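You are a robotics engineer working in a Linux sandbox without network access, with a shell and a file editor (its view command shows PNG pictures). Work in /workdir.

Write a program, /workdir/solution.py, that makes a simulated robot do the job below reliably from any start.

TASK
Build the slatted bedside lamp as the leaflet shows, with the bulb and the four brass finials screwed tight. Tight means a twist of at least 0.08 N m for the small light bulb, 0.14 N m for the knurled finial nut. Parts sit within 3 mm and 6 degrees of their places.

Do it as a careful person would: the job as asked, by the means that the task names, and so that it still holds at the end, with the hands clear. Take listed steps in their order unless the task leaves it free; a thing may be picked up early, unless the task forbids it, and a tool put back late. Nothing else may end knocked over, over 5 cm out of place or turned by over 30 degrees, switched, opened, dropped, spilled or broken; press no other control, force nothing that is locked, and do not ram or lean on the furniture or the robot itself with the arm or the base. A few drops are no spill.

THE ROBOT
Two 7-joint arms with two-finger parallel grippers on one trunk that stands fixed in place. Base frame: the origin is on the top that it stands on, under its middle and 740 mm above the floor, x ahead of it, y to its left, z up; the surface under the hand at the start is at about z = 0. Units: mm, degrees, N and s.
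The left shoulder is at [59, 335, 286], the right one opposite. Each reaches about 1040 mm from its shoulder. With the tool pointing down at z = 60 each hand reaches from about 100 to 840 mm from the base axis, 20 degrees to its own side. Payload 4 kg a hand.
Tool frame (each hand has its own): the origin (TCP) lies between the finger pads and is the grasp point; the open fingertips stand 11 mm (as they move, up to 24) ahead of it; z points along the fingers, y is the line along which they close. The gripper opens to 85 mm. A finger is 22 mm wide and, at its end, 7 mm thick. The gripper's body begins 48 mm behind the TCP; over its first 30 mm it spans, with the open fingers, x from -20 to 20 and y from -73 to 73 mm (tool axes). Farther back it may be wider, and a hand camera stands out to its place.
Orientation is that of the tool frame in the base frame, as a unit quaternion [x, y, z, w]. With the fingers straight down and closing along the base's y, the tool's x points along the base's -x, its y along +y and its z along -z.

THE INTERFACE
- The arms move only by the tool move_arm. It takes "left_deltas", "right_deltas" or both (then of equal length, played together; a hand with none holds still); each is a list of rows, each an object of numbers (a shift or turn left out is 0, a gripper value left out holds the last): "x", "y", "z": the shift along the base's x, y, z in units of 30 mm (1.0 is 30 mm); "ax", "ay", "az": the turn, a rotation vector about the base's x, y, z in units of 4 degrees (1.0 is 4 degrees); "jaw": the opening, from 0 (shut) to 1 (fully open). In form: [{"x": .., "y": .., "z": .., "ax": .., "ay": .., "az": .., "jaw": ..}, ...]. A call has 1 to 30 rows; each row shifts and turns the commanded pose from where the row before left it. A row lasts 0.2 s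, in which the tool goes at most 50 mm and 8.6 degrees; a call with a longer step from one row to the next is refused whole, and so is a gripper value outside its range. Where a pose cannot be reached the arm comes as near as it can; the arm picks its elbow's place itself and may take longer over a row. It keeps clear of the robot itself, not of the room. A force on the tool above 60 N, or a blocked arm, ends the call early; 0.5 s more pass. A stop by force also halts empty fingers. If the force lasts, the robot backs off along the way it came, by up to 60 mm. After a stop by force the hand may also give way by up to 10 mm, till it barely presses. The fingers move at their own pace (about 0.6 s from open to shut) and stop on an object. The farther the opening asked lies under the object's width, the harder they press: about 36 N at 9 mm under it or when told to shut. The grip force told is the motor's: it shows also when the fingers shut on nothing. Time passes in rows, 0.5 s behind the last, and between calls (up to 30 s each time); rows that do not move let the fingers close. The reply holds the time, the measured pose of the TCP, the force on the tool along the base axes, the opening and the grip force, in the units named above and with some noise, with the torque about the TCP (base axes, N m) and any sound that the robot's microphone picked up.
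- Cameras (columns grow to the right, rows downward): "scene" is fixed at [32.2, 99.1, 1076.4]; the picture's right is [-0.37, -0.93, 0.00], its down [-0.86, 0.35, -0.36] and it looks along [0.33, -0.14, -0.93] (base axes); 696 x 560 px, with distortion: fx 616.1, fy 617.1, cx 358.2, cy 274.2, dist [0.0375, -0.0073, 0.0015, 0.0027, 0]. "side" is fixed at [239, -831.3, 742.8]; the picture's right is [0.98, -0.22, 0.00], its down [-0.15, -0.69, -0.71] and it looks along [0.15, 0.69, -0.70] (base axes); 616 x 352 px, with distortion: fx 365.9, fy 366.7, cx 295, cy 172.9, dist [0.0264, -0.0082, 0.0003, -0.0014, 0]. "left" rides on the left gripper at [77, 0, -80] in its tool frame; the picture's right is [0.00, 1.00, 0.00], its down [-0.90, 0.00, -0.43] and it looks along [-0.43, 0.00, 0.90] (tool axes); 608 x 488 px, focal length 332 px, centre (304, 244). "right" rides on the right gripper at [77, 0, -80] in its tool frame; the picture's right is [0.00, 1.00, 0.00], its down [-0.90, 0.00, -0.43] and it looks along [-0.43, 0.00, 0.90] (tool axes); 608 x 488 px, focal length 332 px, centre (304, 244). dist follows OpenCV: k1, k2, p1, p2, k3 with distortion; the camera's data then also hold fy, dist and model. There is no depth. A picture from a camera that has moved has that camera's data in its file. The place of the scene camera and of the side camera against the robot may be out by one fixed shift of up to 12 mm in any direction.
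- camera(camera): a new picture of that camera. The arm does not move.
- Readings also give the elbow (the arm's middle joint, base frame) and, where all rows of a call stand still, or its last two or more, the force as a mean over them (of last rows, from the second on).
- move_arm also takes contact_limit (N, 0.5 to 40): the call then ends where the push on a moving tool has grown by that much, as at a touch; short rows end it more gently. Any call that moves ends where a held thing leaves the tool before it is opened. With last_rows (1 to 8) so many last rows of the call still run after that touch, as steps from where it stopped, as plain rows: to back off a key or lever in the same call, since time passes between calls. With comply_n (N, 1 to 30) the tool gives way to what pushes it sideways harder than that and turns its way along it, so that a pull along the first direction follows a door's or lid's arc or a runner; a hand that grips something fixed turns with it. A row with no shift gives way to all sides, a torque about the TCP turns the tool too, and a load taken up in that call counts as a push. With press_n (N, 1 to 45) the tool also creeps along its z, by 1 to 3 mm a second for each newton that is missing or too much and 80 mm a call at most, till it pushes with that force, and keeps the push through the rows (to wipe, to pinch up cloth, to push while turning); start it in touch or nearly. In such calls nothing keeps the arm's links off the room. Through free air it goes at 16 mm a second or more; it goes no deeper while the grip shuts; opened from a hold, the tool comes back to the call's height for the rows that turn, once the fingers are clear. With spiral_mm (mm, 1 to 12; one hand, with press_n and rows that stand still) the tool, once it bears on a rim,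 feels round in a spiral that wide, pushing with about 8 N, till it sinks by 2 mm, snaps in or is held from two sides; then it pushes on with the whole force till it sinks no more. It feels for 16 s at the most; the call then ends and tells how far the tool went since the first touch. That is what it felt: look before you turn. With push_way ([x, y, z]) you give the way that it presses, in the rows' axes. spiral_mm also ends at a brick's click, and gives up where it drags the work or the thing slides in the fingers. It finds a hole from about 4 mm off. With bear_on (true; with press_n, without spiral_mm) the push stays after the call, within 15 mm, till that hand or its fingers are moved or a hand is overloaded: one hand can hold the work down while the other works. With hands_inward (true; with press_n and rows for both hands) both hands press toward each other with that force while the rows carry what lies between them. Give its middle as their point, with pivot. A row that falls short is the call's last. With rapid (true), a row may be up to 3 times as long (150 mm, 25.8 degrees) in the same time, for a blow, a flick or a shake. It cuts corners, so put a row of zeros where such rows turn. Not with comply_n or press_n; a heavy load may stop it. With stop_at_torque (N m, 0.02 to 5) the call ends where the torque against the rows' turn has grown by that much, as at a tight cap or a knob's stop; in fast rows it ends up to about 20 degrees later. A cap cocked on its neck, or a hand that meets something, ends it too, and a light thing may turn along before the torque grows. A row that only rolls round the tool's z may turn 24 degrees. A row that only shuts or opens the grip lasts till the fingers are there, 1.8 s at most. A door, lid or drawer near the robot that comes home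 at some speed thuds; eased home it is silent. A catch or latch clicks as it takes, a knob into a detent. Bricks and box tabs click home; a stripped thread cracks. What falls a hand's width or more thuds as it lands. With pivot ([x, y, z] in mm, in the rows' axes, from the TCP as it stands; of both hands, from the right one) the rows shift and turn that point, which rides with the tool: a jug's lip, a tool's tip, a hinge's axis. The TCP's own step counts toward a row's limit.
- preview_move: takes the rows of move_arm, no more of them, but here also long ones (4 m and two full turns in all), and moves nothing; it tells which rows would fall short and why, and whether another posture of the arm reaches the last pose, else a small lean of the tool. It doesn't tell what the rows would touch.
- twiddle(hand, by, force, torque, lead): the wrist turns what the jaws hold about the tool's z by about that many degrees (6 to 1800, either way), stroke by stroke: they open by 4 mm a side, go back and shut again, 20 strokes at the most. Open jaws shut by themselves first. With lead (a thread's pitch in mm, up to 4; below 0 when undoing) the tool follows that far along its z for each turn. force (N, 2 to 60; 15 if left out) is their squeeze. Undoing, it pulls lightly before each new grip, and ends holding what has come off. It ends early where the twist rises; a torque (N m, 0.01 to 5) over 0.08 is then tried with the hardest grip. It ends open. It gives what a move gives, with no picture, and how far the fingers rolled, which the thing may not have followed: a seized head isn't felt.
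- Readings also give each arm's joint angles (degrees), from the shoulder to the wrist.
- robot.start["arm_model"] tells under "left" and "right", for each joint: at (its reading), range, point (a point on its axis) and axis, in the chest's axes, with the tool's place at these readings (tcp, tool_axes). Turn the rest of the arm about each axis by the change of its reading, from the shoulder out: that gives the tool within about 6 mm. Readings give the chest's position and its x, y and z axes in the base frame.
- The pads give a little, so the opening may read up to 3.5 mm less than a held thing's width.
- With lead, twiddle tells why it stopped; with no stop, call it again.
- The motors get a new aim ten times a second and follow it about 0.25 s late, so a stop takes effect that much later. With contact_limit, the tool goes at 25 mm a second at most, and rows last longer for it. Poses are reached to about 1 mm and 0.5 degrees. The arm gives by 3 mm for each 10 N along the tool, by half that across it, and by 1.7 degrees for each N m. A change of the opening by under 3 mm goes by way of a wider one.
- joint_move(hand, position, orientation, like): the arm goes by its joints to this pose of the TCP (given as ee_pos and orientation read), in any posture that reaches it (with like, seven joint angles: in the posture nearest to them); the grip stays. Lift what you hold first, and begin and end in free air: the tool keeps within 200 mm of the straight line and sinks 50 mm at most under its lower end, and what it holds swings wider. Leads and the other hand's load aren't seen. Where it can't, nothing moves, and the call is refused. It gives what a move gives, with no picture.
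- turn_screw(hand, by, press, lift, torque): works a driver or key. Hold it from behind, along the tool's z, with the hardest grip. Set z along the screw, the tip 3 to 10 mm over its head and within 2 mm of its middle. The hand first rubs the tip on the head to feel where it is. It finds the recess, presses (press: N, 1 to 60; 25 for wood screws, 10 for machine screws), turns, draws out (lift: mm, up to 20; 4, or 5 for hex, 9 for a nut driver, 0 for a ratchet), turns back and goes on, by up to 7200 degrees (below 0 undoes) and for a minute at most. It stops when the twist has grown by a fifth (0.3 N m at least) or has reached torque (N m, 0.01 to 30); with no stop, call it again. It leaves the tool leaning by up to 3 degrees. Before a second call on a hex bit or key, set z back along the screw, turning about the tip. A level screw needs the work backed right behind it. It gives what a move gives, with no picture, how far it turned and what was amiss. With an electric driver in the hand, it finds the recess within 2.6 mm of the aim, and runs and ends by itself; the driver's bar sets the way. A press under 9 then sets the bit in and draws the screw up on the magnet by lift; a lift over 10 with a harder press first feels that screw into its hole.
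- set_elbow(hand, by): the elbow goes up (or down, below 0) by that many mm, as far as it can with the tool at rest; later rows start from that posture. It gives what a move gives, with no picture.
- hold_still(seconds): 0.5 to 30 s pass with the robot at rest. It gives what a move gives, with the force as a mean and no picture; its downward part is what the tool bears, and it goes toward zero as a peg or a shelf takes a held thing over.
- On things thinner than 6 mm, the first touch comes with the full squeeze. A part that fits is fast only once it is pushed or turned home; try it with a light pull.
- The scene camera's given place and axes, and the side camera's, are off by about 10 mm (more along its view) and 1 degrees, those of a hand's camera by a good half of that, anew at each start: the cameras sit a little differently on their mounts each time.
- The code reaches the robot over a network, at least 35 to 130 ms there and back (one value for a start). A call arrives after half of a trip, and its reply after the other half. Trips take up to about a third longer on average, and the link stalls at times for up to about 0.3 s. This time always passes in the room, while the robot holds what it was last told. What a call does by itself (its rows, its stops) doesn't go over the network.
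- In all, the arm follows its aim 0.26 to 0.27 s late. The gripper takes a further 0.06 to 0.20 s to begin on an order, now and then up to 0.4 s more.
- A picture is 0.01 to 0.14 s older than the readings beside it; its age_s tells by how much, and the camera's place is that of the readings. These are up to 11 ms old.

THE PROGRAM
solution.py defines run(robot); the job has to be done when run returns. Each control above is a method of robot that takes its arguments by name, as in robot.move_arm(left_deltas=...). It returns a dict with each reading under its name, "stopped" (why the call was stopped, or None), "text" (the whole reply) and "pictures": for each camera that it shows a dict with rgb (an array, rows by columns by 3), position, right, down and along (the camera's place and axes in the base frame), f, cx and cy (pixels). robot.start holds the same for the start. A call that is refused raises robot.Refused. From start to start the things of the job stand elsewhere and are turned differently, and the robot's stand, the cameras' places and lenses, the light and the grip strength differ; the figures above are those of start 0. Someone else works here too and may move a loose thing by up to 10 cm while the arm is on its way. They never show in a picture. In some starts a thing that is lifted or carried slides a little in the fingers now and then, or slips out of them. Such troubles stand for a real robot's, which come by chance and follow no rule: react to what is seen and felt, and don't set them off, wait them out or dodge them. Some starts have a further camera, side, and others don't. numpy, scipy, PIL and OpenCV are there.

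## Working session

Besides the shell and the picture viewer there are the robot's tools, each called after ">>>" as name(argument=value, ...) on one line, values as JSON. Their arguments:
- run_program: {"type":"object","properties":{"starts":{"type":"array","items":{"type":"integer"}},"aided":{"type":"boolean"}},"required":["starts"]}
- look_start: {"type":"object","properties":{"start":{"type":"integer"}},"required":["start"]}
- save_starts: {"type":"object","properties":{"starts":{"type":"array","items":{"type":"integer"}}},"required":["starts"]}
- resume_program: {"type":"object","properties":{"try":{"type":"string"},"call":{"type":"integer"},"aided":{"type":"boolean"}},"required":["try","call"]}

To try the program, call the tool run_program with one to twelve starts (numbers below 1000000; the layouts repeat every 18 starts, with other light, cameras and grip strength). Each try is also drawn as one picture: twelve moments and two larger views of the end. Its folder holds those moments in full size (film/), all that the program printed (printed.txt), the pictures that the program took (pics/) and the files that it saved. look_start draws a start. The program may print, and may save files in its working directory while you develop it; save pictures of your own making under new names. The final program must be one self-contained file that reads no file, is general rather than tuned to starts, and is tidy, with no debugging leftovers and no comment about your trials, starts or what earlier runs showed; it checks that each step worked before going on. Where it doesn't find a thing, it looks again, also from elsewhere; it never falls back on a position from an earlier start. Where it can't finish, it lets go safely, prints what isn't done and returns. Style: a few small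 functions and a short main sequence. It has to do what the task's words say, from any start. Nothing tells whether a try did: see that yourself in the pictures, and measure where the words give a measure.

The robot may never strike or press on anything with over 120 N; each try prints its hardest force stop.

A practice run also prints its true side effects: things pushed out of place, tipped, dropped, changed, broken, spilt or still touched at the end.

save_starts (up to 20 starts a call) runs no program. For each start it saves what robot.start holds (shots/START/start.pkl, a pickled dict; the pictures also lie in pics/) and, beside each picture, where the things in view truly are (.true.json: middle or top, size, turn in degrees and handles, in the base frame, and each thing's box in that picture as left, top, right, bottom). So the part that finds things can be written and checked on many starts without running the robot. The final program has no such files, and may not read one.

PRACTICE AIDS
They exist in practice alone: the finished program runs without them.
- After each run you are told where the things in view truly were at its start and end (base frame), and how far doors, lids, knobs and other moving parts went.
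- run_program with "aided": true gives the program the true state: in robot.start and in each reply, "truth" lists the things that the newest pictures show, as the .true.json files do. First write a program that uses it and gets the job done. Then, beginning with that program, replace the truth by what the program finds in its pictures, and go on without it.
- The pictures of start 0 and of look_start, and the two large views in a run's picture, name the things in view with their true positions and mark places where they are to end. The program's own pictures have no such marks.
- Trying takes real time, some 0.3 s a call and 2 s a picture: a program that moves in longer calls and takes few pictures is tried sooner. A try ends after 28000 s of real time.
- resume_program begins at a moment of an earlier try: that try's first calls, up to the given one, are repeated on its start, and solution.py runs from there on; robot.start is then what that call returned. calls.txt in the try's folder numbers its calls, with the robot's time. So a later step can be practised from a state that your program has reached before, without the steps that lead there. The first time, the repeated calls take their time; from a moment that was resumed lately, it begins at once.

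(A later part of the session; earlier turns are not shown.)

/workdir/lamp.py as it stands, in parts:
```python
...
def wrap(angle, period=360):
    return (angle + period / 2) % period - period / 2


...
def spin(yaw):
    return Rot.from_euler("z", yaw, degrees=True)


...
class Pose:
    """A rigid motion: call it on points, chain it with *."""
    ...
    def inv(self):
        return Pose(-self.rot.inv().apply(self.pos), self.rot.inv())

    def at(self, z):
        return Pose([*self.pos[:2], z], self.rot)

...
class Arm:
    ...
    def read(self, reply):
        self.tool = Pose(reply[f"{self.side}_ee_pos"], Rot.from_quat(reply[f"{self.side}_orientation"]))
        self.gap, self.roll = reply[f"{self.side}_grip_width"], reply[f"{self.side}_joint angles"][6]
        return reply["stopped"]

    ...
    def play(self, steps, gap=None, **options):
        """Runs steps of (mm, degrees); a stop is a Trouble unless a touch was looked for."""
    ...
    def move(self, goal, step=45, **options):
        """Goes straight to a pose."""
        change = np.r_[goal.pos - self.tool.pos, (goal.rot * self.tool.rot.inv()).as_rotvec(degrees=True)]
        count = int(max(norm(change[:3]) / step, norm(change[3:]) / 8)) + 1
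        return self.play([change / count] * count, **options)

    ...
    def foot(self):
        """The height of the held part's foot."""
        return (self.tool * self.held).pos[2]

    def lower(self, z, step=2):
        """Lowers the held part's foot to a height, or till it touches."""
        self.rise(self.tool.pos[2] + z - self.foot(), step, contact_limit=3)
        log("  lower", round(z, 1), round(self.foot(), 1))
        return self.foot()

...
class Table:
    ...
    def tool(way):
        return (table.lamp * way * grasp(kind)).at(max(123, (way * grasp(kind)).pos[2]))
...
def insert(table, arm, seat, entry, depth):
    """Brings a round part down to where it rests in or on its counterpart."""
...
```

>>> run_program(starts=[0,1,2,5])

```text
start 0: the program crashed; ended at 258 s after 119 calls; force stops 0; side effects: lamp slat is still touched; picture: runs/012_start0/film.png
truly, at the start (base frame, mm): lamp base middle [299.0, -106.0, 75.0], turned -91.0 degrees; frosted sleeve middle [419.0, -409.0, 52.0], turned -51.0 degrees; walnut slat middle [261.0, 276.0, 11.0], turned 2.0 degrees; walnut slat middle [370.0, 118.0, 11.0], turned -2.0 degrees; maple slat middle [206.0, -358.0, 11.0], turned 3.0 degrees; maple slat middle [324.0, -504.0, 11.0], turned -21.0 degrees; walnut slat middle [358.0, 232.0, 11.0], turned 2.0 degrees; walnut slat middle [496.0, 304.0, 11.0], turned -93.0 degrees; maple slat middle [180.0, -222.0, 11.0], turned 1.0 degrees; maple slat middle [406.0, -240.0, 11.0], turned -12.0 degrees; walnut slat middle [252.0, 372.0, 11.0], turned -149.0 degrees; walnut slat middle [227.0, 37.0, 11.0], turned -26.0 degrees; small light bulb middle [620.0, -190.0, 39.0], turned -113.0 degrees; knurled finial nut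 middle [436.0, -175.0, 11.0], turned 123.0 degrees; knurled finial nut middle [494.0, -160.0, 11.0], turned 107.0 degrees; knurled finial nut middle [447.0, 187.0, 11.0], turned -140.0 degrees
truly, at the end (base frame, mm): lamp base middle [299.0, -107.0, 75.0], turned -92.0 degrees; frosted sleeve middle [300.0, -106.0, 82.0], turned -2.0 degrees; walnut slat middle [261.0, 276.0, 11.0], turned 2.0 degrees; walnut slat middle [370.0, 118.0, 11.0], turned -2.0 degrees; maple slat middle [206.0, -358.0, 11.0], turned 3.0 degrees; maple slat middle [324.0, -504.0, 11.0], turned -21.0 degrees; walnut slat middle [358.0, 232.0, 11.0], turned 2.0 degrees; walnut slat middle [496.0, 304.0, 11.0], turned -93.0 degrees; maple slat middle [180.0, -222.0, 11.0], turned 1.0 degrees; maple slat middle [406.0, -240.0, 11.0], turned -12.0 degrees; walnut slat middle [252.0, 372.0, 11.0], turned -149.0 degrees; walnut slat middle [356.0, -109.0, 148.0], turned -91.0 degrees; small light bulb middle [299.0, -107.0, 78.0], turned -104.0 degrees; knurled finial nut middle [436.0, -175.0, 11.0], turned 123.0 degrees; knurled finial nut middle [494.0, -160.0, 11.0], turned 107.0 degrees; knurled finial nut middle [447.0, 187.0, 11.0], turned -140.0 degrees
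Traceback (most recent call last):
  File "solution.py", line 751, in run
    mount(table, kind, seat)
    ~~~~~^^^^^^^^^^^^^^^^^^^
  File "solution.py", line 718, in mount
    thread_slat(table, arm, seat)
    ~~~~~~~~~~~^^^^^^^^^^^^^^^^^^
  File "solution.py", line 689, in thread_slat
    raise Trouble("the slat does not go down the rods")
<run_path>.Trouble: the slat does not go down the rods

start 1: the program crashed; ended at 317 s after 155 calls; force stops 0; side effects: none; picture: runs/012_start1/film.png
truly, at the start (base frame, mm): lamp base middle [350.0, 71.0, 75.0], turned -14.0 degrees; frosted sleeve middle [421.0, -327.0, 52.0], turned -82.0 degrees; walnut slat middle [434.0, 472.0, 11.0], turned -87.0 degrees; walnut slat middle [204.0, 384.0, 11.0], turned 176.0 degrees; maple slat middle [246.0, -182.0, 11.0], turned 174.0 degrees; maple slat middle [455.0, -221.0, 11.0], turned 12.0 degrees; walnut slat middle [245.0, 314.0, 11.0], turned 178.0 degrees; walnut slat middle [516.0, 483.0, 11.0], turned 99.0 degrees; maple slat middle [217.0, 33.0, 11.0], turned 85.0 degrees; maple slat middle [321.0, -117.0, 11.0], turned 172.0 degrees; walnut slat middle [259.0, 245.0, 11.0], turned 2.0 degrees; walnut slat middle [492.0, 78.0, 11.0], turned 90.0 degrees; small light bulb middle [305.0, -330.0, 39.0], turned 136.0 degrees; knurled finial nut middle [511.0, 224.0, 11.0], turned 31.0 degrees; knurled finial nut middle [438.0, 325.0, 11.0], turned -107.0 degrees; knurled finial nut middle [172.0, 24.0, 11.0], turned 8.0 degrees
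truly, at the end (base frame, mm): lamp base middle [350.0, 71.0, 75.0], turned -14.0 degrees; frosted sleeve middle [352.0, 72.0, 82.0], turned -17.0 degrees; walnut slat middle [434.0, 472.0, 11.0], turned -87.0 degrees; walnut slat middle [204.0, 384.0, 11.0], turned 176.0 degrees; maple slat middle [246.0, -182.0, 11.0], turned 174.0 degrees; maple slat middle [455.0, -221.0, 11.0], turned 12.0 degrees; walnut slat middle [245.0, 314.0, 11.0], turned 178.0 degrees; walnut slat middle [516.0, 483.0, 11.0], turned 99.0 degrees; maple slat middle [217.0, 33.0, 11.0], turned 85.0 degrees; maple slat middle [321.0, -117.0, 11.0], turned 172.0 degrees; walnut slat middle [337.0, 17.0, 45.0], turned -14.0 degrees; walnut slat middle [365.0, 126.0, 41.0], turned 165.0 degrees; small light bulb middle [350.0, 71.0, 78.0], turned -164.0 degrees; knurled finial nut middle [511.0, 224.0, 11.0], turned 31.0 degrees; knurled finial nut middle [438.0, 325.0, 11.0], turned -107.0 degrees; knurled finial nut middle [172.0, 24.0, 11.0], turned 8.0 degrees
Traceback (most recent call last):
  File "solution.py", line 751, in run
    mount(table, kind, seat)
    ~~~~~^^^^^^^^^^^^^^^^^^^
  File "solution.py", line 716, in mount
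    arm = fetch(table, kind, seat)
  File "solution.py", line 647, in fetch
    if pick(table, arm, thing, tool):
       ~~~~^^^^^^^^^^^^^^^^^^^^^^^^^
  File "solution.py", line 594, in pick
    arm.travel(hover(tool), gap=grip.opening)
    ~~~~~~~~~~^^^^^^^^^^^^^^^^^^^^^^^^^^^^^^^
  File "solution.py", line 445, in travel
    raise Trouble("the arm fell short")
<run_path>.Trouble: the arm fell short

start 2: the program crashed; ended at 339 s after 167 calls; force stops 0; side effects: lamp slat is still touched; picture: runs/012_start2/film.png
truly, at the start (base frame, mm): lamp base middle [330.0, -100.0, 75.0], turned -90.0 degrees; frosted sleeve middle [144.0, -214.0, 52.0], turned 109.0 degrees; walnut slat middle [220.0, 368.0, 11.0], turned -122.0 degrees; walnut slat middle [184.0, 173.0, 11.0], turned -171.0 degrees; maple slat middle [408.0, -451.0, 11.0], turned 89.0 degrees; maple slat middle [187.0, -368.0, 11.0], turned 75.0 degrees; walnut slat middle [355.0, 349.0, 11.0], turned -26.0 degrees; walnut slat middle [234.0, 243.0, 11.0], turned -173.0 degrees; maple slat middle [177.0, -40.0, 11.0], turned 69.0 degrees; maple slat middle [531.0, -192.0, 11.0], turned -104.0 degrees; walnut slat middle [431.0, 106.0, 11.0], turned 0.0 degrees; walnut slat middle [467.0, -138.0, 11.0], turned 87.0 degrees; small light bulb middle [289.0, -413.0, 39.0], turned 157.0 degrees; knurled finial nut middle [317.0, -226.0, 11.0], turned 102.0 degrees; knurled finial nut middle [357.0, -304.0, 11.0], turned -12.0 degrees; knurled finial nut middle [459.0, -3.0, 11.0], turned 43.0 degrees
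truly, at the end (base frame, mm): lamp base middle [331.0, -99.0, 75.0], turned -90.0 degrees; frosted sleeve middle [332.0, -100.0, 82.0], turned 126.0 degrees; walnut slat middle [220.0, 368.0, 11.0], turned -122.0 degrees; walnut slat middle [184.0, 173.0, 11.0], turned -171.0 degrees; maple slat middle [408.0, -451.0, 11.0], turned 89.0 degrees; maple slat middle [187.0, -368.0, 11.0], turned 75.0 degrees; walnut slat middle [355.0, 349.0, 11.0], turned -26.0 degrees; walnut slat middle [234.0, 243.0, 11.0], turned -173.0 degrees; maple slat middle [177.0, -40.0, 11.0], turned 69.0 degrees; maple slat middle [531.0, -192.0, 11.0], turned -104.0 degrees; walnut slat middle [275.0, -100.0, 120.0], turned -90.0 degrees; walnut slat middle [387.0, -99.0, 41.0], turned 90.0 degrees; small light bulb middle [331.0, -99.0, 78.0], turned -176.0 degrees; knurled finial nut middle [317.0, -226.0, 11.0], turned 102.0 degrees; knurled finial nut middle [357.0, -304.0, 11.0], turned -12.0 degrees; knurled finial nut middle [459.0, -3.0, 11.0], turned 43.0 degrees
Traceback (most recent call last):
  File "solution.py", line 751, in run
    mount(table, kind, seat)
    ~~~~~^^^^^^^^^^^^^^^^^^^
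  File "solution.py", line 718, in mount
    thread_slat(table, arm, seat)
    ~~~~~~~~~~~^^^^^^^^^^^^^^^^^^
  File "solution.py", line 689, in thread_slat
    raise Trouble("the slat does not go down the rods")
<run_path>.Trouble: the slat does not go down the rods

start 5: the program crashed; ended at 415 s after 240 calls; force stops 0; side effects: lamp slat is still touched; picture: runs/012_start5/film.png
truly, at the start (base frame, mm): lamp base middle [366.0, -18.0, 75.0], turned -82.0 degrees; frosted sleeve middle [237.0, -179.0, 52.0], turned 40.0 degrees; walnut slat middle [381.0, 401.0, 11.0], turned -99.0 degrees; walnut slat middle [261.0, 309.0, 11.0], turned -4.0 degrees; maple slat middle [368.0, -486.0, 11.0], turned -116.0 degrees; maple slat middle [477.0, -315.0, 11.0], turned -15.0 degrees; walnut slat middle [295.0, 236.0, 11.0], turned -21.0 degrees; walnut slat middle [423.0, 144.0, 11.0], turned 174.0 degrees; maple slat middle [515.0, -8.0, 11.0], turned -98.0 degrees; maple slat middle [567.0, -179.0, 11.0], turned -29.0 degrees; walnut slat middle [143.0, 27.0, 11.0], turned -171.0 degrees; walnut slat middle [490.0, 370.0, 11.0], turned -147.0 degrees; small light bulb middle [339.0, -337.0, 39.0], turned -96.0 degrees; knurled finial nut middle [455.0, 190.0, 11.0], turned 100.0 degrees; knurled finial nut middle [538.0, 125.0, 11.0], turned 83.0 degrees; knurled finial nut middle [191.0, -56.0, 11.0], turned 30.0 degrees
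truly, at the end (base frame, mm): lamp base middle [366.0, -18.0, 75.0], turned -84.0 degrees; frosted sleeve middle [366.0, -17.0, 82.0], turned 48.0 degrees; walnut slat middle [381.0, 401.0, 11.0], turned -99.0 degrees; walnut slat middle [261.0, 309.0, 11.0], turned -4.0 degrees; maple slat middle [368.0, -486.0, 11.0], turned -116.0 degrees; maple slat middle [477.0, -315.0, 11.0], turned -15.0 degrees; walnut slat middle [310.0, -22.0, 148.0], turned -84.0 degrees; walnut slat middle [421.0, -12.0, 41.0], turned 96.0 degrees; maple slat middle [361.0, 38.0, 63.0], turned 6.0 degrees; maple slat middle [371.0, -74.0, 63.0], turned 6.0 degrees; walnut slat middle [310.0, -23.0, 41.0], turned -84.0 degrees; walnut slat middle [490.0, 370.0, 11.0], turned -147.0 degrees; small light bulb middle [366.0, -18.0, 78.0], turned -75.0 degrees; knurled finial nut middle [455.0, 190.0, 11.0], turned 100.0 degrees; knurled finial nut middle [538.0, 125.0, 11.0], turned 83.0 degrees; knurled finial nut middle [191.0, -56.0, 11.0], turned 30.0 degrees
Traceback (most recent call last):
  File "solution.py", line 751, in run
    mount(table, kind, seat)
    ~~~~~^^^^^^^^^^^^^^^^^^^
  File "solution.py", line 718, in mount
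    thread_slat(table, arm, seat)
    ~~~~~~~~~~~^^^^^^^^^^^^^^^^^^
  File "solution.py", line 689, in thread_slat
    raise Trouble("the slat does not go down the rods")
<run_path>.Trouble: the slat does not go down the rods
```

```bash
cd /workdir && for s in 0 1 2 5; do echo == $s; cat runs/012_start$s/log.txt; done; ls runs/012_start0
```

```text
== 0
mount [-0.1  -5.03 13.14 -0.07  0.37  0.27] 174 0.18
mount [ 2.59  4.36 -9.02  0.68  0.67  0.48] 130 0.14
grain 1.82 2.82
survey [ 298.94 -107.01    0.  ] 88.93 [747. 324.   0.] -6.0 w[370. 118.] w[261. 275.] w[252. 371.] w[358. 231.] w[496. 303.] n[447. 186.] n[443. -66.] n[ 494. -160.] n[ 436. -174.] m[ 180. -222.] m[ 406. -240.] m[ 324. -504.] b[ 620. -190.] b[ 419. -291.] m[ 206. -358.] s[ 419. -409.] w[227.  37.]
plan bulb right [ 620. -190.] -170 True (0, 0, np.float32(212.01022))
  seen [-0.68  0.03  0.  ] 0
  held 44.4 [ 0.3 -0.  52.3] [ 0.49 -0.2  52.3 ] 0.0 0.78 free [-0.06  0.    0.14] -0.04 0.78
  lamp [ 299.22 -106.1 ] 88.98 0.9 [ 299.23 -106.07] 88.98 0.89
  carried 44.4 [0.6  0.   2.34] -3.1 0.38
  lined [-0.12 -0.01] [ 0.07 -0.47 -0.2 ]
  lower 43 46.9
  twiddle None 920.0 41.2 64.0 None
  twiddle the twist at the wrist rose to the torque asked for 143.0 40.3 64.4 None
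  lamp [ 299.04 -105.73] 88.6 0.94 [ 299.09 -105.71] 88.61 0.93
  check [-0.09  0.18  0.  ] 1.0
plan sleeve right [ 419. -409.] -185 True (0, 0, np.float32(177.46156))
  seen [-0.23  0.28  0.  ] 0
  held 55.9 [ 0.03 -0.   99.2 ] [ 0.04  0.08 99.2 ] 0.0 0.88 free [-0.25  0.    0.48] -0.11 0.88
  lamp [ 298.87 -106.49] 88.58 0.74 [ 298.84 -106.52] 88.57 0.74
  carried 55.9 [0.25 0.   0.36] 0.2 0.77
  lined [-0.   -0.57] [-0.16  0.12  0.01]
  lower 26 29.9
  lamp [ 299.11 -106.44] 88.58 0.94 [ 299.09 -106.5 ] 88.58 0.95
  check [ 0.54 -0.16  0.  ] 1.0
plan walnut left [227.  37.] -206 True (0, 0, np.float32(25.785))
  seen [-0.24 -1.4   0.  ] -0.14
  held 15.8 [-0.99 -0.   30.3 ] [-1.91  1.1  30.29] 0.06 0.47 free [ 0.27 -0.   -0.82] 0.14 0.6
  lamp [ 298.52 -106.78] 88.59 0.77 [ 298.5  -106.78] 88.58 0.85
  carried 15.8 [-1.19  0.   -1.64] 0.54 0.79
  lined [-0.64 -0.71] [-0.11 -0.17  0.03]
  lower 130 150.2
  lower 130 136.5
  lower 130 136.5
  lower 130 136.5
  lower 130 136.5
  lower 130 136.5
  lower 130 136.5
== 1
mount [ -1.61  -6.89 -10.7    0.29   0.01  -0.02] 140 0.16
mount [  0.04  -5.66 -11.55  -0.04  -0.57  -0.2 ] 100 0.13
grain 2.68 1.71
survey [350.83  70.93   0.  ] -194.39 [573. 309.   0.] -2.0 w[260. 244.] w[246. 313.] w[493.  78.] n[439. 324.] n[315. 456.] n[511. 223.] b[ 470. -139.] w[204. 383.] w[435. 472.] w[516. 482.] m[ 246. -182.] m[ 321. -117.] m[218.  33.] n[172.  24.] m[ 455. -221.] b[ 305. -330.] s[ 421. -327.]
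plan bulb right [ 305. -330.] -174 True (0, 0, np.float32(48.705))
  seen [-0.46 -0.13  0.  ] 0
  held 43.3 [-2.24  0.   52.9 ] [-3.15  0.01 52.89] 0.0 0.57 free [-1.28  0.    0.75] 0.23 0.71
  lamp [349.66  71.36] -194.41 0.95 [349.65  71.37] -194.4 0.95
  carried 43.3 [-1.55 -0.    0.8 ] 0.78 0.52
  lined [ 0.08 -0.36] [-0.02  0.04  0.07]
  lower 43 46.9
  twiddle None 930.0 41.7 63.5 None
  twiddle the twist at the wrist rose to the torque asked for 143.0 41.5 63.5 None
  lamp [350.1   71.68] -194.45 0.93 [350.07  71.68] -194.45 0.92
  check [-0.13  0.    0.  ] 0.98
plan sleeve right [ 420. -328.] -184 True (0, 0, np.float32(242.76688))
  seen [0. 0. 0.] 0
  held 56.2 [  0.03   0.   100.  ] [ -0.48   0.2  100.  ] 0.0 0.91 free [-0.3   0.    0.35] 0.02 0.89
  lamp [350.46  71.53] -194.39 0.75 [350.41  71.54] -194.39 0.73
  carried 56.2 [-0.56  0.    0.15] 0.12 0.82
  lined [0.92 0.27] [-0.02 -0.26  0.06]
  lower 26 30.0
  lamp [350.54  71.31] -194.44 0.85 [350.48  71.28] -194.42 0.94
  check [-1.03 -1.    0.  ] 1.0
plan walnut left [493.  78.] -270 True (-25, 0, np.float32(31.1358))
  seen [-0.21 -0.15  0.  ] -0.09
  held 15.8 [-25.16   0.    30.66] [-25.54  -0.21  30.67] 0.19 0.73 free [ 0.79 -0.   -1.29] -0.82 0.76
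  lamp [351.11  70.93] -194.35 0.81 [351.07  70.83] -194.34 0.88
  carried 15.8 [-3.75  0.    3.23] 6.27 0.46
  lined [-0.22 -0.65] [-0.17  0.45  0.17]
  lower 130 141.7
  lower 130 136.3
  lower 130 131.4
  lower 90.7 115.8
  lower 90.7 90.7
  lamp [351.08  70.94] -194.42 0.83 [350.98  70.79] -194.42 0.91
  check [-0.63 -0.3   0.  ] 0.9
plan walnut right [260. 244.] -178 True (0, 0, np.float32(31.515))
  seen [-1.03  0.42  0.  ] -0.03
  held 15.9 [ 3.18  0.   30.  ] [ 3.08  0.61 30.  ] -0.34 0.77 free [ 0.13  0.   -0.89] -0.99 0.81
  lamp [350.27  71.43] -194.44 0.78 [350.18  71.21] -194.46 0.85
  carried 15.9 [-0.4   0.    2.16] 1.69 0.59
  lined [-1.01 -0.08] [-0.05  0.37 -0.14]
  lower 130 145.9
  lower 130 136.5
  lower 130 133.6
  lower 130 133.2
  lower 91.5 117.8
  lower 91.5 91.2
  lamp [350.16  71.74] -194.4 0.76 [350.09  71.63] -194.4 0.85
  check [-0.73  0.65  0.  ] 0.84
plan maple left [218.  33.] 85 False (-25, 30, np.float32(4.1079))
== 2
mount [ 0.4   1.08 -0.95 -0.33  0.15 -0.35] 168 0.35
mount [-9.41 -0.05  0.95 -0.41  0.29  0.16] 108 0.21
grain 1.7 2.96
survey [328.99 -98.96   0.  ] -269.96 [537. 195.   0.] 0.0 w[184. 173.] w[ 466. -138.] w[233. 242.] w[219. 366.] w[431. 106.] w[353. 348.] n[378. 210.] n[459.  -2.] m[176. -40.] m[ 530. -192.] n[ 356. -304.] n[ 316. -226.] b[ 288. -413.] s[ 143. -214.] m[ 185. -368.] m[ 408. -451.] b[ 420. -290.]
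plan bulb right [ 288. -413.] -202 False (0, 15, np.float32(174.53317))
  seen [-0.23 -0.09  0.  ] 0
  held 44.6 [15.82  0.   53.84] [15.3   0.5  53.98] 0.0 0.44 free [-0.62  0.    0.72] 0.07 0.62
  aside [ 330. -450.    0.] -225.0 215.99
  lower -3 -0.1
plan bulb right [ 330. -450.] -195 True (0, 0, np.float32(199.51782))
  seen [ 0.48 -0.64  0.  ] 0
  held 44.5 [ 0.21  0.   52.91] [-0.45  0.42 52.9 ] 0.0 0.45 free [0.97 0.   0.76] -1.13 0.67
  lamp [330.47 -99.55] 89.98 0.93 [330.46 -99.56] 90.0 0.92
  carried 44.5 [-0.69 -0.   -0.22] 1.25 0.4
  lined [ 0.31 -0.25] [-0.19  0.22  0.02]
  lower 43 54.5
  spiral 46.9
  twiddle None 940.0 42.4 64.9 None
  twiddle the twist at the wrist rose to the torque asked for 113.0 41.6 64.9 None
  lamp [329.66 -98.96] -269.99 0.93 [329.65 -98.94] -269.99 0.92
  check [-0.08 -0.04  0.  ] 1.0
plan sleeve left [ 143. -214.] -167 True (0, 0, np.float32(26.2695))
  seen [ 1.27 -0.94  0.  ] 0
  held 57.6 [-0.28 -0.   99.7 ] [-0.02  1.33 99.7 ] 0.0 0.96 free [ 0.08 -0.   -0.16] 0.03 0.96
  lamp [ 330.03 -100.29] -269.92 0.71 [ 329.99 -100.34] -269.92 0.71
  carried 57.6 [ 0.93 -0.    0.  ] 0.05 0.92
  lined [ 0.4  -0.59] [-0.15 -0.18  0.19]
  lower 26 36.8
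  spiral 30.0
  lamp [ 330.71 -100.62] 89.93 0.84 [ 330.64 -100.61] 89.92 0.91
  check [-0.38 -1.41  0.  ] 1.0
plan walnut right [ 466. -138.] -93 True (-25, 0, np.float32(22.92))
  seen [ 0.9 -1.1  0. ] -0.08
  held 16.0 [-25.69  -0.    31.02] [-25.3   -0.45  31.02] -0.18 0.73 free [-0.02  0.    0.19] -0.04 0.7
  lamp [330.16 -98.99] -269.95 0.78 [330.1  -98.99] -269.95 0.88
  carried 16.0 [-0.41  0.    1.4 ] 0.3 0.6
  lined [-0.07 -0.67] [-0.18  0.    0.09]
  lower 130 135.9
  lower 130 130.0
  lower 90.7 90.8
  lamp [330.03 -98.95] -269.99 0.79 [329.86 -98.91] -269.97 0.89
  check [-0.15 -0.35  0.  ] 0.76
plan walnut left [431. 106.] -180 True (0, 0, np.float32(45.84))
  seen [ 0.08 -0.32  0.  ] 0.08
  held 15.9 [ 0.29  0.   31.2 ] [ 0.61  1.2  31.21] 0.02 0.64 free [ 0.24  0.   -1.4 ] -0.94 0.73
  lamp [330.07 -99.37] -269.84 0.71 [330.06 -99.34] -269.83 0.82
  carried 15.9 [-0.58 -0.    2.84] 2.61 0.46
  lined [-0.69 -0.24] [-0.23  0.16 -0.22]
  lower 130 149.8
  lower 130 136.2
  lower 130 136.2
  lower 130 131.9
  lower 90.3 122.8
  lower 90.3 117.8
  lower 90.3 110.0
== 5
mount [0.47 6.62 1.39 0.65 0.19 0.37] 148 0.1
mount [ 3.65 -2.52 -6.81  0.58 -0.13  0.01] 88 0.19
grain 2.57 1.6
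survey [366.49 -18.24   0.  ] -261.58 [588. 222.   0.] 0.0 m[516.  -7.] w[296. 236.] w[262. 310.] w[424. 145.] w[491. 371.] n[539. 125.] n[456. 191.] n[125. 225.] w[381. 401.] w[144.  28.] n[190. -57.] s[ 237. -179.] m[ 568. -179.] m[ 478. -315.] m[ 368. -487.] b[ 340. -338.] b[ 471. -240.]
plan bulb right [ 340. -338.] -174 True (0, 0, np.float32(86.26592))
  seen [-0.31 -0.39  0.  ] 0
  held 43.2 [-0.52 -0.   52.1 ] [-1.61  0.5  52.09] 0.0 0.53 free [-1.31  0.    0.86] 0.18 0.68
  lamp [366.46 -18.62] -261.62 0.92 [366.45 -18.62] -261.62 0.92
  carried 43.2 [ 0.73 -0.    0.82] -1.35 0.42
  lined [-0.22  0.04] [ 0.02 -0.15  0.16]
  lower 43 46.8
  twiddle None 910.0 41.8 63.2 None
  twiddle the twist at the wrist rose to the torque asked for 143.0 41.4 63.2 None
  lamp [366.4  -17.66] -263.76 0.93 [366.45 -17.66] -263.76 0.93
  check [0.05 0.15 0.  ] 1.0
plan sleeve right [ 237. -179.] -138 True (0, 0, np.float32(86.26592))
  seen [ 0.37 -0.9   0.  ] 0
  held 58.0 [ -0.4   0.  101.1] [ -0.25   1.55 101.1 ] 0.0 0.96 free [-0.3  -0.    0.44] -0.03 0.96
  lamp [366.77 -18.74] -263.83 0.72 [366.77 -18.75] -263.82 0.72
  carried 58.0 [ 0.01  0.   -0.05] 0.74 0.69
  lined [-0.76  0.4 ] [0.03 0.37 0.  ]
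  lower 26 30.2
  lamp [366.5  -18.48] -263.86 0.95 [366.43 -18.58] -263.86 0.94
  check [ 0.39 -0.61  0.  ] 1.0
plan walnut left [424. 145.] -186 True (25, 0, np.float32(34.38))
  seen [-0.46 -0.61  0.  ] 0.02
  held 15.8 [25.86  0.   30.3 ] [25.39 -0.11 30.3 ] -0.2 0.65 free [-0.07  0.   -0.73] -0.77 0.68
  lamp [366.48 -16.74] -263.76 0.77 [366.4  -16.75] -263.77 0.86
  carried 15.8 [0.69 0.   0.05] -0.34 0.72
  lined [1.18 0.93] [-0.2  -0.21  0.22]
  lower 130 136.1
  lower 91.2 106.8
  lower 91.2 91.4
  lamp [366.43 -16.69] -263.68 0.87 [366.39 -16.78] -263.71 0.91
  check [0.12 0.07 0.  ] 0.82
plan walnut left [144.  28.] -171 True (0, 0, np.float32(22.92))
  seen [-0.28 -0.44  0.  ] -0.01
  held 16.3 [-0.06  0.   30.1 ] [-0.18 -0.26 30.1 ] -0.08 0.72 free [ 0.19  0.   -0.59] -0.66 0.72
  lamp [366.6  -17.06] -263.73 0.78 [366.6  -17.08] -263.75 0.89
  carried 16.3 [-1.52 -0.    8.87] 6.6 0.26
  lined [ 0.09 -0.56] [ 0.08  0.11 -0.25]
  lower 130 136.4
  lower 91.4 111.6
  lower 91.4 95.6
  lower 91.4 90.2
  lamp [366.47 -16.93] -263.68 0.83 [366.5  -17.01] -263.75 0.86
  check [0.21 0.13 0.  ] 0.96
plan maple right [516.  -7.] -98 True (0, 0, np.float32(34.38))
  seen [-0.26 -1.66  0.  ] -0.06
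  held 15.9 [ 0.26  0.   29.7 ] [-0.27  1.35 29.7 ] 0.33 0.87 free [ 1.19 -0.    0.  ] 0.48 0.86
  lamp [366.59 -17.86] -263.74 0.78 [366.68 -17.88] -263.8 0.8
  carried 15.9 [-0.2  -0.    6.72] 6.21 0.34
  lined [ 0.04 -0.59] [-0.2   0.08 -0.14]
  lower 130 150.8
  lower 130 136.7
  lower 91.8 97.9
  lower 91.8 91.3
  lamp [366.95 -18.19] -264.0 0.86 [366.82 -18.25] -264.01 0.87
  check [-0.52 -0.02  0.  ] 0.86
plan maple right [ 568. -179.] -208 True (0, 0, np.float32(53.2974))
  seen [-0.73 -0.49  0.  ] -0.11
  held 15.9 [ 0.24 -0.   30.1 ] [-0.45  0.65 30.1 ] 0.23 0.86 free [ 1.29 -0.   -0.09] 0.54 0.86
  lamp [366.48 -18.42] -263.96 0.82 [366.48 -18.5 ] -263.94 0.79
  carried 15.9 [-0.2  -0.   -1.27] -1.44 0.61
  lined [ 0.41 -0.02] [-0.55  0.31 -0.1 ]
  lower 130 136.6
  lower 91.4 91.2
  lamp [366.47 -18.67] -263.99 0.86 [366.49 -18.67] -263.95 0.87
  check [0.41 0.66 0.  ] 0.87
plan walnut left [296. 236.] -201 True (0, 0, np.float32(31.515))
  seen [-0.46 -0.26  0.  ] 0.07
  held 16.1 [ 0.14  0.   30.2 ] [-0.07 -0.61 30.2 ] 0.38 0.68 free [ 0.22  0.   -1.  ] -0.92 0.72
  lamp [366.66 -16.94] -263.93 0.74 [366.49 -16.76] -263.91 0.83
  carried 16.1 [0.72 0.   4.71] 3.99 0.51
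  lined [-0.06  1.04] [-0.08 -0.02  0.13]
  lower 130 145.3
  lower 130 136.7
  lower 130 136.5
  lower 130 136.6
  lower 130 136.8
  lower 130 137.0
  lower 130 136.8
calls.txt
film
film.png
log.txt
pics
printed.txt
solution.py
```

```bash
cd /workdir && for s in 0 1 2 5; do ls -l --time-style=full-iso runs/012_start$s/ runs/012_start$s/pics | awk '{print $7,$9}' | sed -n '2,8p;11p;$p' | tr '\n' ' '; echo; done; cut -c1-200 runs/012_start0/calls.txt | sed -n '28,125p'
```

```text
  00:00:00.000000000 calls.txt 06:42:41.353711500 film 00:00:00.000000000 film.png 06:42:00.103348223 log.txt 06:40:55.963468807 pics 06:42:06.413710026 printed.txt   00:00:00.000000000 109_left.png 
  00:00:00.000000000 calls.txt 06:43:45.485714205 film 00:00:00.000000000 film.png 06:43:20.565713154 log.txt 06:43:20.351624351 pics 06:43:28.869713504 printed.txt   00:00:00.000000000 176_right.png 
  00:00:00.000000000 calls.txt 06:44:36.545716359 film 00:00:00.000000000 film.png 06:43:56.397714665 log.txt 06:42:52.297981116 pics 06:44:02.521714923 printed.txt   00:00:00.000000000 165_left.png 
  00:00:00.000000000 calls.txt 06:47:01.845722487 film 00:00:00.000000000 film.png 06:46:10.121720305 log.txt 06:45:01.414261747 pics 06:46:19.321720693 printed.txt   00:00:00.000000000 240_left.png 
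28 35.6 s move_arm
29 35.7 s camera
30 37.7 s move_arm
31 49.6 s move_arm
32 51.1 s move_arm
33 51.4 s camera
34 52.6 s move_arm
35 53.5 s move_arm
36 55.4 s move_arm
37 56.6 s move_arm
38 56.8 s camera
39 58.4 s move_arm
40 59.9 s move_arm
41 62.5 s move_arm
42 63.5 s move_arm
43 63.6 s camera
44 64.5 s move_arm
45 66.0 s move_arm
46 66.9 s move_arm
47 67.7 s move_arm
48 68.6 s move_arm
49 70.8 s move_arm
50 72.0 s move_arm
51 138.8 s twiddle
52 165.3 s twiddle
53 166.7 s move_arm
54 168.1 s move_arm
55 169.1 s move_arm
56 169.2 s camera
57 172.9 s move_arm
58 173.9 s move_arm
59 174.1 s camera
60 175.3 s move_arm
61 176.2 s move_arm
62 178.1 s move_arm
63 179.3 s move_arm
64 179.4 s camera
65 181.1 s move_arm
66 182.4 s move_arm
67 184.7 s move_arm
68 185.6 s move_arm
69 185.7 s camera
70 186.7 s move_arm
71 187.9 s move_arm
72 188.8 s move_arm
73 189.6 s move_arm
74 190.5 s move_arm
75 192.7 s move_arm
76 193.7 s move_arm
77 195.2 s move_arm
78 196.0 s move_arm
79 196.1 s camera
80 200.4 s move_arm
81 204.9 s move_arm
82 206.4 s move_arm
83 206.5 s camera
84 207.8 s move_arm
85 208.7 s move_arm
86 210.5 s move_arm
87 211.8 s move_arm
88 211.9 s camera
89 213.7 s move_arm
90 215.2 s move_arm
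91 217.6 s move_arm
92 218.5 s move_arm
93 218.6 s camera
94 220.5 s move_arm
95 221.6 s move_arm
96 222.5 s move_arm
97 223.3 s move_arm
98 224.2 s move_arm
99 225.4 s move_arm
100 226.3 s move_arm
101 228.9 s move_arm
102 230.6 s move_arm
103 231.5 s move_arm
104 234.2 s move_arm
105 235.3 s move_arm
106 236.2 s move_arm
107 238.8 s move_arm
108 240.1 s move_arm
109 240.9 s move_arm
110 243.8 s move_arm
111 245.1 s move_arm
112 245.9 s move_arm
113 248.6 s move_arm
114 249.8 s move_arm
115 250.6 s move_arm
116 253.2 s move_arm
117 254.5 s move_arm
118 255.3 s move_arm
119 258.0 s move_arm
```

View /workdir/runs/012_start5/film.png

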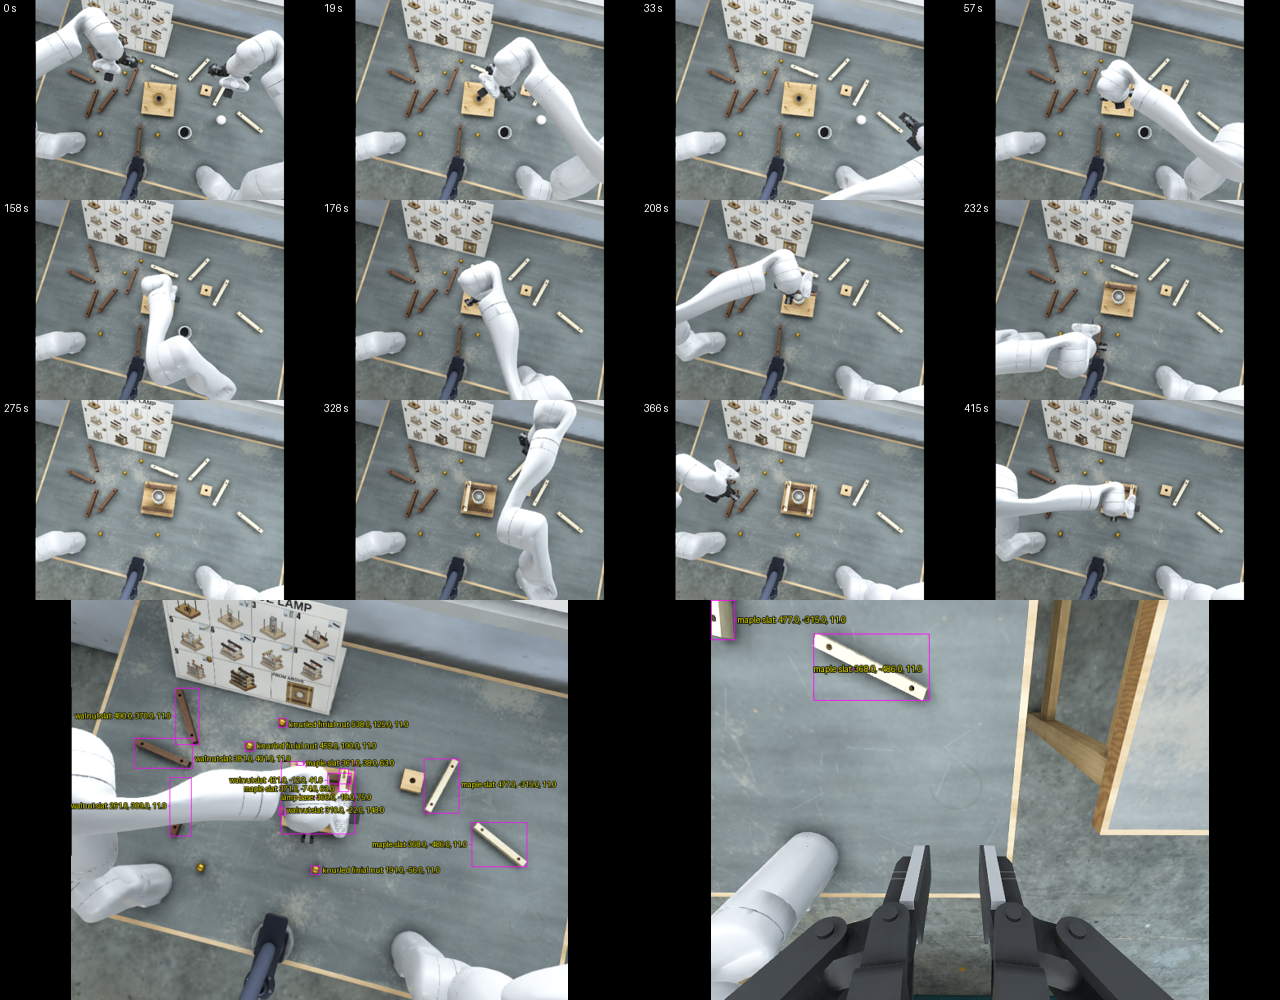

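```bash
cd /workdir && cat > ex.py <<'E'
import sys; sys.path.insert(0,'/workdir')
import lamp
from lamp import *
np.set_printoptions(precision=2,suppress=True,linewidth=200)
def still(a,n=3):
    r=a.robot.move_arm(**{a.side+'_deltas':[{}]*n}); a.read(r); return np.array(r[a.side+'_ft_force']),np.array(r[a.side+'_wrist_torque']),r
E
cat > solution.py <<'E'
import sys; sys.path.insert(0,'/workdir')
from ex import *
def run(robot):
    a=Arm(robot,'left'); R=spin(a.tool.yaw); p0=a.tool.pos.copy()
    def rep(tag):
        f,t,r=still(a); print(tag,R.inv().apply(a.tool.pos-p0),R.inv().apply(f),R.inv().apply(t)*100,round(a.tool.yaw,2))
    f,t,r=still(a); print(r['text'])
    rep('start')
    a.play([[0,0,2,0,0,0]]*2); rep('up')
    for ax in (1,0):
        for d in [1]*4+[-1]*8+[1]*4:
            v=np.zeros(3); v[ax]=d*0.7
            a.play([np.r_[R.apply(v),0,0,0]]); rep('xy'[ax])
E
```

```text
(no output)
```

>>> resume_program(try="012_start0", call=102)

```text
start 0: the program ran to its end; ended at 303 s after 68 calls; force stops 0; side effects: lamp slat is still touched; picture: runs/013_start0/film.png
truly, at the start (base frame, mm): lamp base middle [299.0, -106.0, 75.0], turned -91.0 degrees; frosted sleeve middle [419.0, -409.0, 52.0], turned -51.0 degrees; walnut slat middle [261.0, 276.0, 11.0], turned 2.0 degrees; walnut slat middle [370.0, 118.0, 11.0], turned -2.0 degrees; maple slat middle [206.0, -358.0, 11.0], turned 3.0 degrees; maple slat middle [324.0, -504.0, 11.0], turned -21.0 degrees; walnut slat middle [358.0, 232.0, 11.0], turned 2.0 degrees; walnut slat middle [496.0, 304.0, 11.0], turned -93.0 degrees; maple slat middle [180.0, -222.0, 11.0], turned 1.0 degrees; maple slat middle [406.0, -240.0, 11.0], turned -12.0 degrees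; walnut slat middle [252.0, 372.0, 11.0], turned -149.0 degrees; walnut slat middle [227.0, 37.0, 11.0], turned -26.0 degrees; small light bulb middle [620.0, -190.0, 39.0], turned -113.0 degrees; knurled finial nut middle [436.0, -175.0, 11.0], turned 123.0 degrees; knurled finial nut middle [494.0, -160.0, 11.0], turned 107.0 degrees; knurled finial nut middle [447.0, 187.0, 11.0], turned -140.0 degrees
truly, at the end (base frame, mm): lamp base middle [299.0, -106.0, 75.0], turned -91.0 degrees; frosted sleeve middle [299.0, -106.0, 82.0], turned -2.0 degrees; walnut slat middle [261.0, 276.0, 11.0], turned 2.0 degrees; walnut slat middle [370.0, 118.0, 11.0], turned -2.0 degrees; maple slat middle [206.0, -358.0, 11.0], turned 3.0 degrees; maple slat middle [324.0, -504.0, 11.0], turned -21.0 degrees; walnut slat middle [358.0, 232.0, 11.0], turned 2.0 degrees; walnut slat middle [496.0, 304.0, 11.0], turned -93.0 degrees; maple slat middle [180.0, -222.0, 11.0], turned 1.0 degrees; maple slat middle [406.0, -240.0, 11.0], turned -12.0 degrees; walnut slat middle [252.0, 372.0, 11.0], turned -149.0 degrees; walnut slat middle [356.0, -109.0, 151.0], turned -91.0 degrees; small light bulb middle [299.0, -106.0, 78.0], turned -104.0 degrees; knurled finial nut middle [436.0, -175.0, 11.0], turned 123.0 degrees; knurled finial nut middle [494.0, -160.0, 11.0], turned 107.0 degrees; knurled finial nut middle [447.0, 187.0, 11.0], turned -140.0 degrees
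8.3
right_finger_force: 0.0
right_joint angles: [-49.9, 5.4, 0.7, 96.7, 0.5, 77.8, 50.4]
right_elbow: [81.8, -363.3, 704.5]
left joints allow a turn about the tool's z of: [180.0, -250.0]
chest position: [0.1, -0.0, 285.8]
chest axes: [[1.0, 0.0, 0.0], [0.0, 1.0, 0.0], [0.0, 0.0, 1.0]]
start [0. 0. 0.] [-0.61  0.29 -0.1 ] [1.   0.02 2.  ] 88.79
up [-0.2 -0.2  3.2] [1.66 1.84 0.  ] [ 4.13 -5.91 -2.  ] 88.79
y [-0.2 -0.   3.5] [ 2.28  0.75 -1.2 ] [-2.89 -5.06 -2.  ] 88.79
y [-0.22  1.    3.6 ] [ 2.3   0.15 -0.1 ] [-3.94 -3.08  2.  ] 88.87
y [-0.22  1.1   3.6 ] [ 3.11 -0.63  0.3 ] [ 0.08 -4.   -4.  ] 88.87
y [-0.13  1.3   3.7 ] [ 1.65 -2.47 -0.7 ] [-4.91 -4.11 -7.  ] 88.54
y [-0.13  1.3   3.8 ] [ 2.14 -1.76 -0.5 ] [-3.87 -6.08 -4.  ] 88.54
y [-0.23  1.2   3.8 ] [ 2.32 -1.15 -1.1 ] [-1.91 -4.04 -1.  ] 88.7
y [-0.22  1.    3.7 ] [ 1.79  0.44 -0.5 ] [ 1.06 -2.98 -3.  ] 88.7
y [-0.21  0.7   3.6 ] [2.47 1.25 0.1 ] [-0.94 -3.02  0.  ] 88.7
y [-0.2 -0.   3.3] [3.37 1.67 0.1 ] [ 4.17 -7.91 -4.  ] 88.7
y [-0.2 -0.1  3.3] [3.08 0.87 0.5 ] [ 2.08 -3.96 -4.  ] 88.7
y [-0.3  -0.21  3.4 ] [ 3.04  2.97 -0.7 ] [ 7.13 -5.85 -8.  ] 88.54
y [-0.29 -0.31  3.4 ] [ 2.83  3.26 -0.2 ] [ 9.1  -4.81 -5.  ] 88.54
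y [-0.19 -0.3   3.5 ] [ 2.65  2.16 -0.7 ] [ 7.1  -4.85 -2.  ] 88.54
y [-0.2 -0.2  3.8] [ 1.49  0.63 -1.6 ] [ 1.11 -4.98 -9.  ] 88.54
y [-0.3  -0.21  3.8 ] [2.47 1.25 0.6 ] [ 3.21 -9.93 -4.  ] 88.54
y [-0.2 -0.   3.7] [ 1.11 -0.48  1.  ] [ 4.06 -2.91 -3.  ] 88.7
x [-0.2 -0.   3.7] [ 0.7   0.01 -1.5 ] [ 2.02 -0.96 -3.  ] 88.7
x [ 0.81 -0.38  3.6 ] [-0.42  0.99 -0.2 ] [ 4.04 -1.91 -7.  ] 88.54
x [1.6  0.13 3.3 ] [0.49 0.61 0.3 ] [-2.   -0.04 -1.  ] 88.87
x [1.7  0.04 3.3 ] [-1.41  0.57 -0.2 ] [0.89 5.02 0.  ] 88.7
x [1.6  0.03 3.2 ] [-0.11  0.5  -0.3 ] [ 0.91  4.02 -3.  ] 88.87
x [1.6  0.03 3.2 ] [-0.3  -0.11 -0.2 ] [-1.04  1.98 -2.  ] 88.87
x [ 0.01 -0.3   4.  ] [-0.01  0.5  -0.2 ] [ 2.06 -2.96 -1.  ] 88.7
x [ 0.01 -0.3   3.9 ] [ 0.6  -0.09 -0.2 ] [0.94 3.02 0.  ] 88.7
x [-0.29 -0.41  3.7 ] [2.37 1.45 0.  ] [ 5.04 -1.89 -6.  ] 88.7
x [-0.39 -0.51  3.4 ] [4.36 1.79 1.5 ] [ 2.08 -3.96 -6.  ] 88.7
x [-0.39 -0.51  3.4 ] [3.66 1.88 0.3 ] [ 4.15 -6.91 -6.  ] 88.7
x [-0.49 -0.41  3.3 ] [5.66 1.82 0.2 ] [ 0.17 -8.   -5.  ] 88.7
x [-0.39 -0.41  3.3 ] [5.37 1.41 0.3 ] [ 1.21 -9.98 -6.  ] 88.7
x [-0.49 -0.51  3.2 ] [5.48 1.02 0.4 ] [ 2.15 -6.96 -6.  ] 88.7
x [-0.39 -0.51  3.2 ] [ 3.27  1.67 -0.6 ] [ 3.11 -4.94 -7.  ] 88.7
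x [-0.39 -0.31  3.6 ] [ 2.19  0.35 -1.2 ] [ 2.11 -4.96  2.  ] 88.86
```

```bash
cd /workdir && cat > solution.py <<'E'
import sys; sys.path.insert(0,'/workdir')
from ex import *
def run(robot):
    a=Arm(robot,'left'); R=spin(a.tool.yaw); p0=a.tool.pos.copy()
    a.held=Pose([0,0,a.tool.pos[2]-136.5])
    C=Pose(p0+R.apply([0.8,0.4,0]),a.tool.rot)
    def rel(): return np.r_[R.inv().apply(a.tool.pos-C.pos),wrap(a.tool.yaw-C.yaw)].round(1)
    def star(k,amp,n,**o):
        t=np.linspace(0,1,n+1)[:,None]
        d=spin(70*k).apply([1,0,0])
        path=np.c_[np.sin(2*np.pi*t)*d*amp,0*t,0*t,np.sin(4*np.pi*t+0)*1.0*(-1)**k]
        a.play(np.diff(path,axis=0),**o)
    def spiral(k,amp,n,**o):
        t=np.linspace(0,1,n+1)[:,None]
        r=amp*np.sin(np.pi*t); w=2*np.pi*2*t*(-1)**k+k
        path=np.c_[r*np.cos(w),r*np.sin(w),0*t,0*t,0*t,np.sin(6*np.pi*t)*1.0]
        a.play(np.diff(path,axis=0),**o)
    S={'star press3':lambda k:star(k,3.5,10,press_n=3),
       'star press1.5':lambda k:star(k,2.5,10,press_n=1.5),
       'star plain':lambda k:star(k,3.5,16),
       'spiral plain':lambda k:spiral(k,3.5,24)}
    for name,f in S.items():
        rng=np.random.default_rng(0); out=[]
        for trial in range(6):
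            a.move(C.at(p0[2]+7),3)
            w=rng.uniform(0,6.28); dy=rng.uniform(-.5,.5)
            G=Pose(C.pos+1.2*np.array([np.cos(w),np.sin(w),0]),spin(dy)*C.rot)
            a.move(G.at(p0[2]+5)); a.move(G.at(p0[2]+3))
            r0=rel()
            n=0
            while a.lower(131)>133 and n<5:
                f(n); n+=1
            out.append(n if a.foot()<133 else -1)
            print(name,r0,n,rel())
        print(name,out)
E
```

```text
(no output)
```

>>> resume_program(try="012_start0", call=102)

```text
start 0: the program ran to its end; ended at 703 s after 236 calls; force stops 0; side effects: lamp slat is still touched; picture: runs/014_start0/film.png
truly, at the start (base frame, mm): lamp base middle [299.0, -106.0, 75.0], turned -91.0 degrees; frosted sleeve middle [419.0, -409.0, 52.0], turned -51.0 degrees; walnut slat middle [261.0, 276.0, 11.0], turned 2.0 degrees; walnut slat middle [370.0, 118.0, 11.0], turned -2.0 degrees; maple slat middle [206.0, -358.0, 11.0], turned 3.0 degrees; maple slat middle [324.0, -504.0, 11.0], turned -21.0 degrees; walnut slat middle [358.0, 232.0, 11.0], turned 2.0 degrees; walnut slat middle [496.0, 304.0, 11.0], turned -93.0 degrees; maple slat middle [180.0, -222.0, 11.0], turned 1.0 degrees; maple slat middle [406.0, -240.0, 11.0], turned -12.0 degrees; walnut slat middle [252.0, 372.0, 11.0], turned -149.0 degrees; walnut slat middle [227.0, 37.0, 11.0], turned -26.0 degrees; small light bulb middle [620.0, -190.0, 39.0], turned -113.0 degrees; knurled finial nut middle [436.0, -175.0, 11.0], turned 123.0 degrees; knurled finial nut middle [494.0, -160.0, 11.0], turned 107.0 degrees; knurled finial nut middle [447.0, 187.0, 11.0], turned -140.0 degrees
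truly, at the end (base frame, mm): lamp base middle [301.0, -105.0, 75.0], turned -92.0 degrees; frosted sleeve middle [301.0, -105.0, 82.0], turned -2.0 degrees; walnut slat middle [261.0, 276.0, 11.0], turned 2.0 degrees; walnut slat middle [370.0, 118.0, 11.0], turned -2.0 degrees; maple slat middle [206.0, -358.0, 11.0], turned 3.0 degrees; maple slat middle [324.0, -504.0, 11.0], turned -21.0 degrees; walnut slat middle [358.0, 232.0, 11.0], turned 2.0 degrees; maple slat middle [180.0, -222.0, 11.0], turned 1.0 degrees; maple slat middle [406.0, -240.0, 11.0], turned -12.0 degrees; walnut slat middle [252.0, 372.0, 11.0], turned -149.0 degrees; walnut slat middle [356.0, -108.0, 143.0], turned -92.0 degrees; small light bulb middle [301.0, -105.0, 78.0], turned -105.0 degrees; knurled finial nut middle [436.0, -175.0, 11.0], turned 123.0 degrees; knurled finial nut middle [494.0, -160.0, 11.0], turned 107.0 degrees; knurled finial nut middle [444.0, -65.0, 11.0], turned 52.0 degrees; leaflet middle [634.0, 170.0, 133.0], turned -90.0 degrees
star press3 [-1.   0.7  2.6  0.1] 2 [-0.6  0.9 -5.8 -0.1]
star press3 [-0.1 -0.7  2.7 -0.4] 1 [ 0.5 -1.4 -3.7 -0.7]
star press3 [-0.7 -0.4  4.4  0.4] 3 [-0.6  0.1 -4.6  0.7]
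star press3 [0.3 0.6 2.6 0.1] 1 [-0.   1.1 -5.5  0.1]
star press3 [-0.1  1.3  3.7  0.1] 2 [-0.2  0.8 -5.3  0.2]
star press3 [-0.4  0.   2.7 -0.7] 2 [-2.2 -2.1 -6.4 -1.2]
star press3 [2, 1, 3, 1, 2, 2]
star press1.5 [-0.6 -0.7  3.5 -0.1] 2 [-0.6 -1.2 -5.6 -0.1]
star press1.5 [-0.5 -0.7  3.  -0.6] 1 [-0.1 -1.  -4.9 -0.6]
star press1.5 [ 0.1 -0.8  5.5  0.6] 2 [ 0.4 -0.7 -3.9  0.6]
star press1.5 [ 0.3 -0.4  4.  -0. ] 2 [ 0.5 -1.  -5.8  0.4]
star press1.5 [ 0.4 -0.3  2.6  0.3] 2 [ 0.6 -0.7 -5.4  0.4]
star press1.5 [-0.2 -1.5  3.  -0.4] 5 [-1.9 -1.1 -0.6 -1.1]
star press1.5 [2, 1, 2, 2, 2, -1]
star plain [ 0.1  0.1  4.6 -0.2] 2 [ 0.6  0.  -5.5 -0.2]
star plain [ 0.6 -1.5  3.1 -0.2] 2 [-0.3 -1.9 -4.  -0.4]
star plain [ 0.4 -1.1  5.3  0.4] 5 [ 1.  -1.8  0.   0.2]
star plain [-0.8 -1.   5.  -0.1] 5 [-0.1 -1.7 -2.1 -0.2]
star plain [ 1.  -0.2  5.1  0.5] 5 [ 1.  -0.8 -0.3  0.2]
star plain [-0.2 -0.8  4.2 -0.6] 4 [ 0.2 -1.3 -5.  -0.7]
star plain [2, 2, -1, -1, -1, 4]
spiral plain [-0.2 -1.3  3.9 -0.1] 2 [ 0.9 -1.2 -4.3 -0.4]
spiral plain [ 0.4 -1.3  4.9 -0.4] 2 [-0.3 -1.1 -4.  -0.7]
spiral plain [-0.5 -1.1  4.1  0.6] 5 [-0.1 -2.3 -1.   0.2]
spiral plain [-0.3 -0.9  4.7  0.1] 5 [-0.4 -1.2  0.  -0.2]
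spiral plain [ 1.  -0.2  4.8  0.4] 5 [ 1.  -0.7 -0.6  0.4]
spiral plain [-1.2 -1.1  1.5 -0.9] 3 [-1.2 -1.3 -5.5 -1. ]
spiral plain [2, 2, -1, -1, -1, 3]
```

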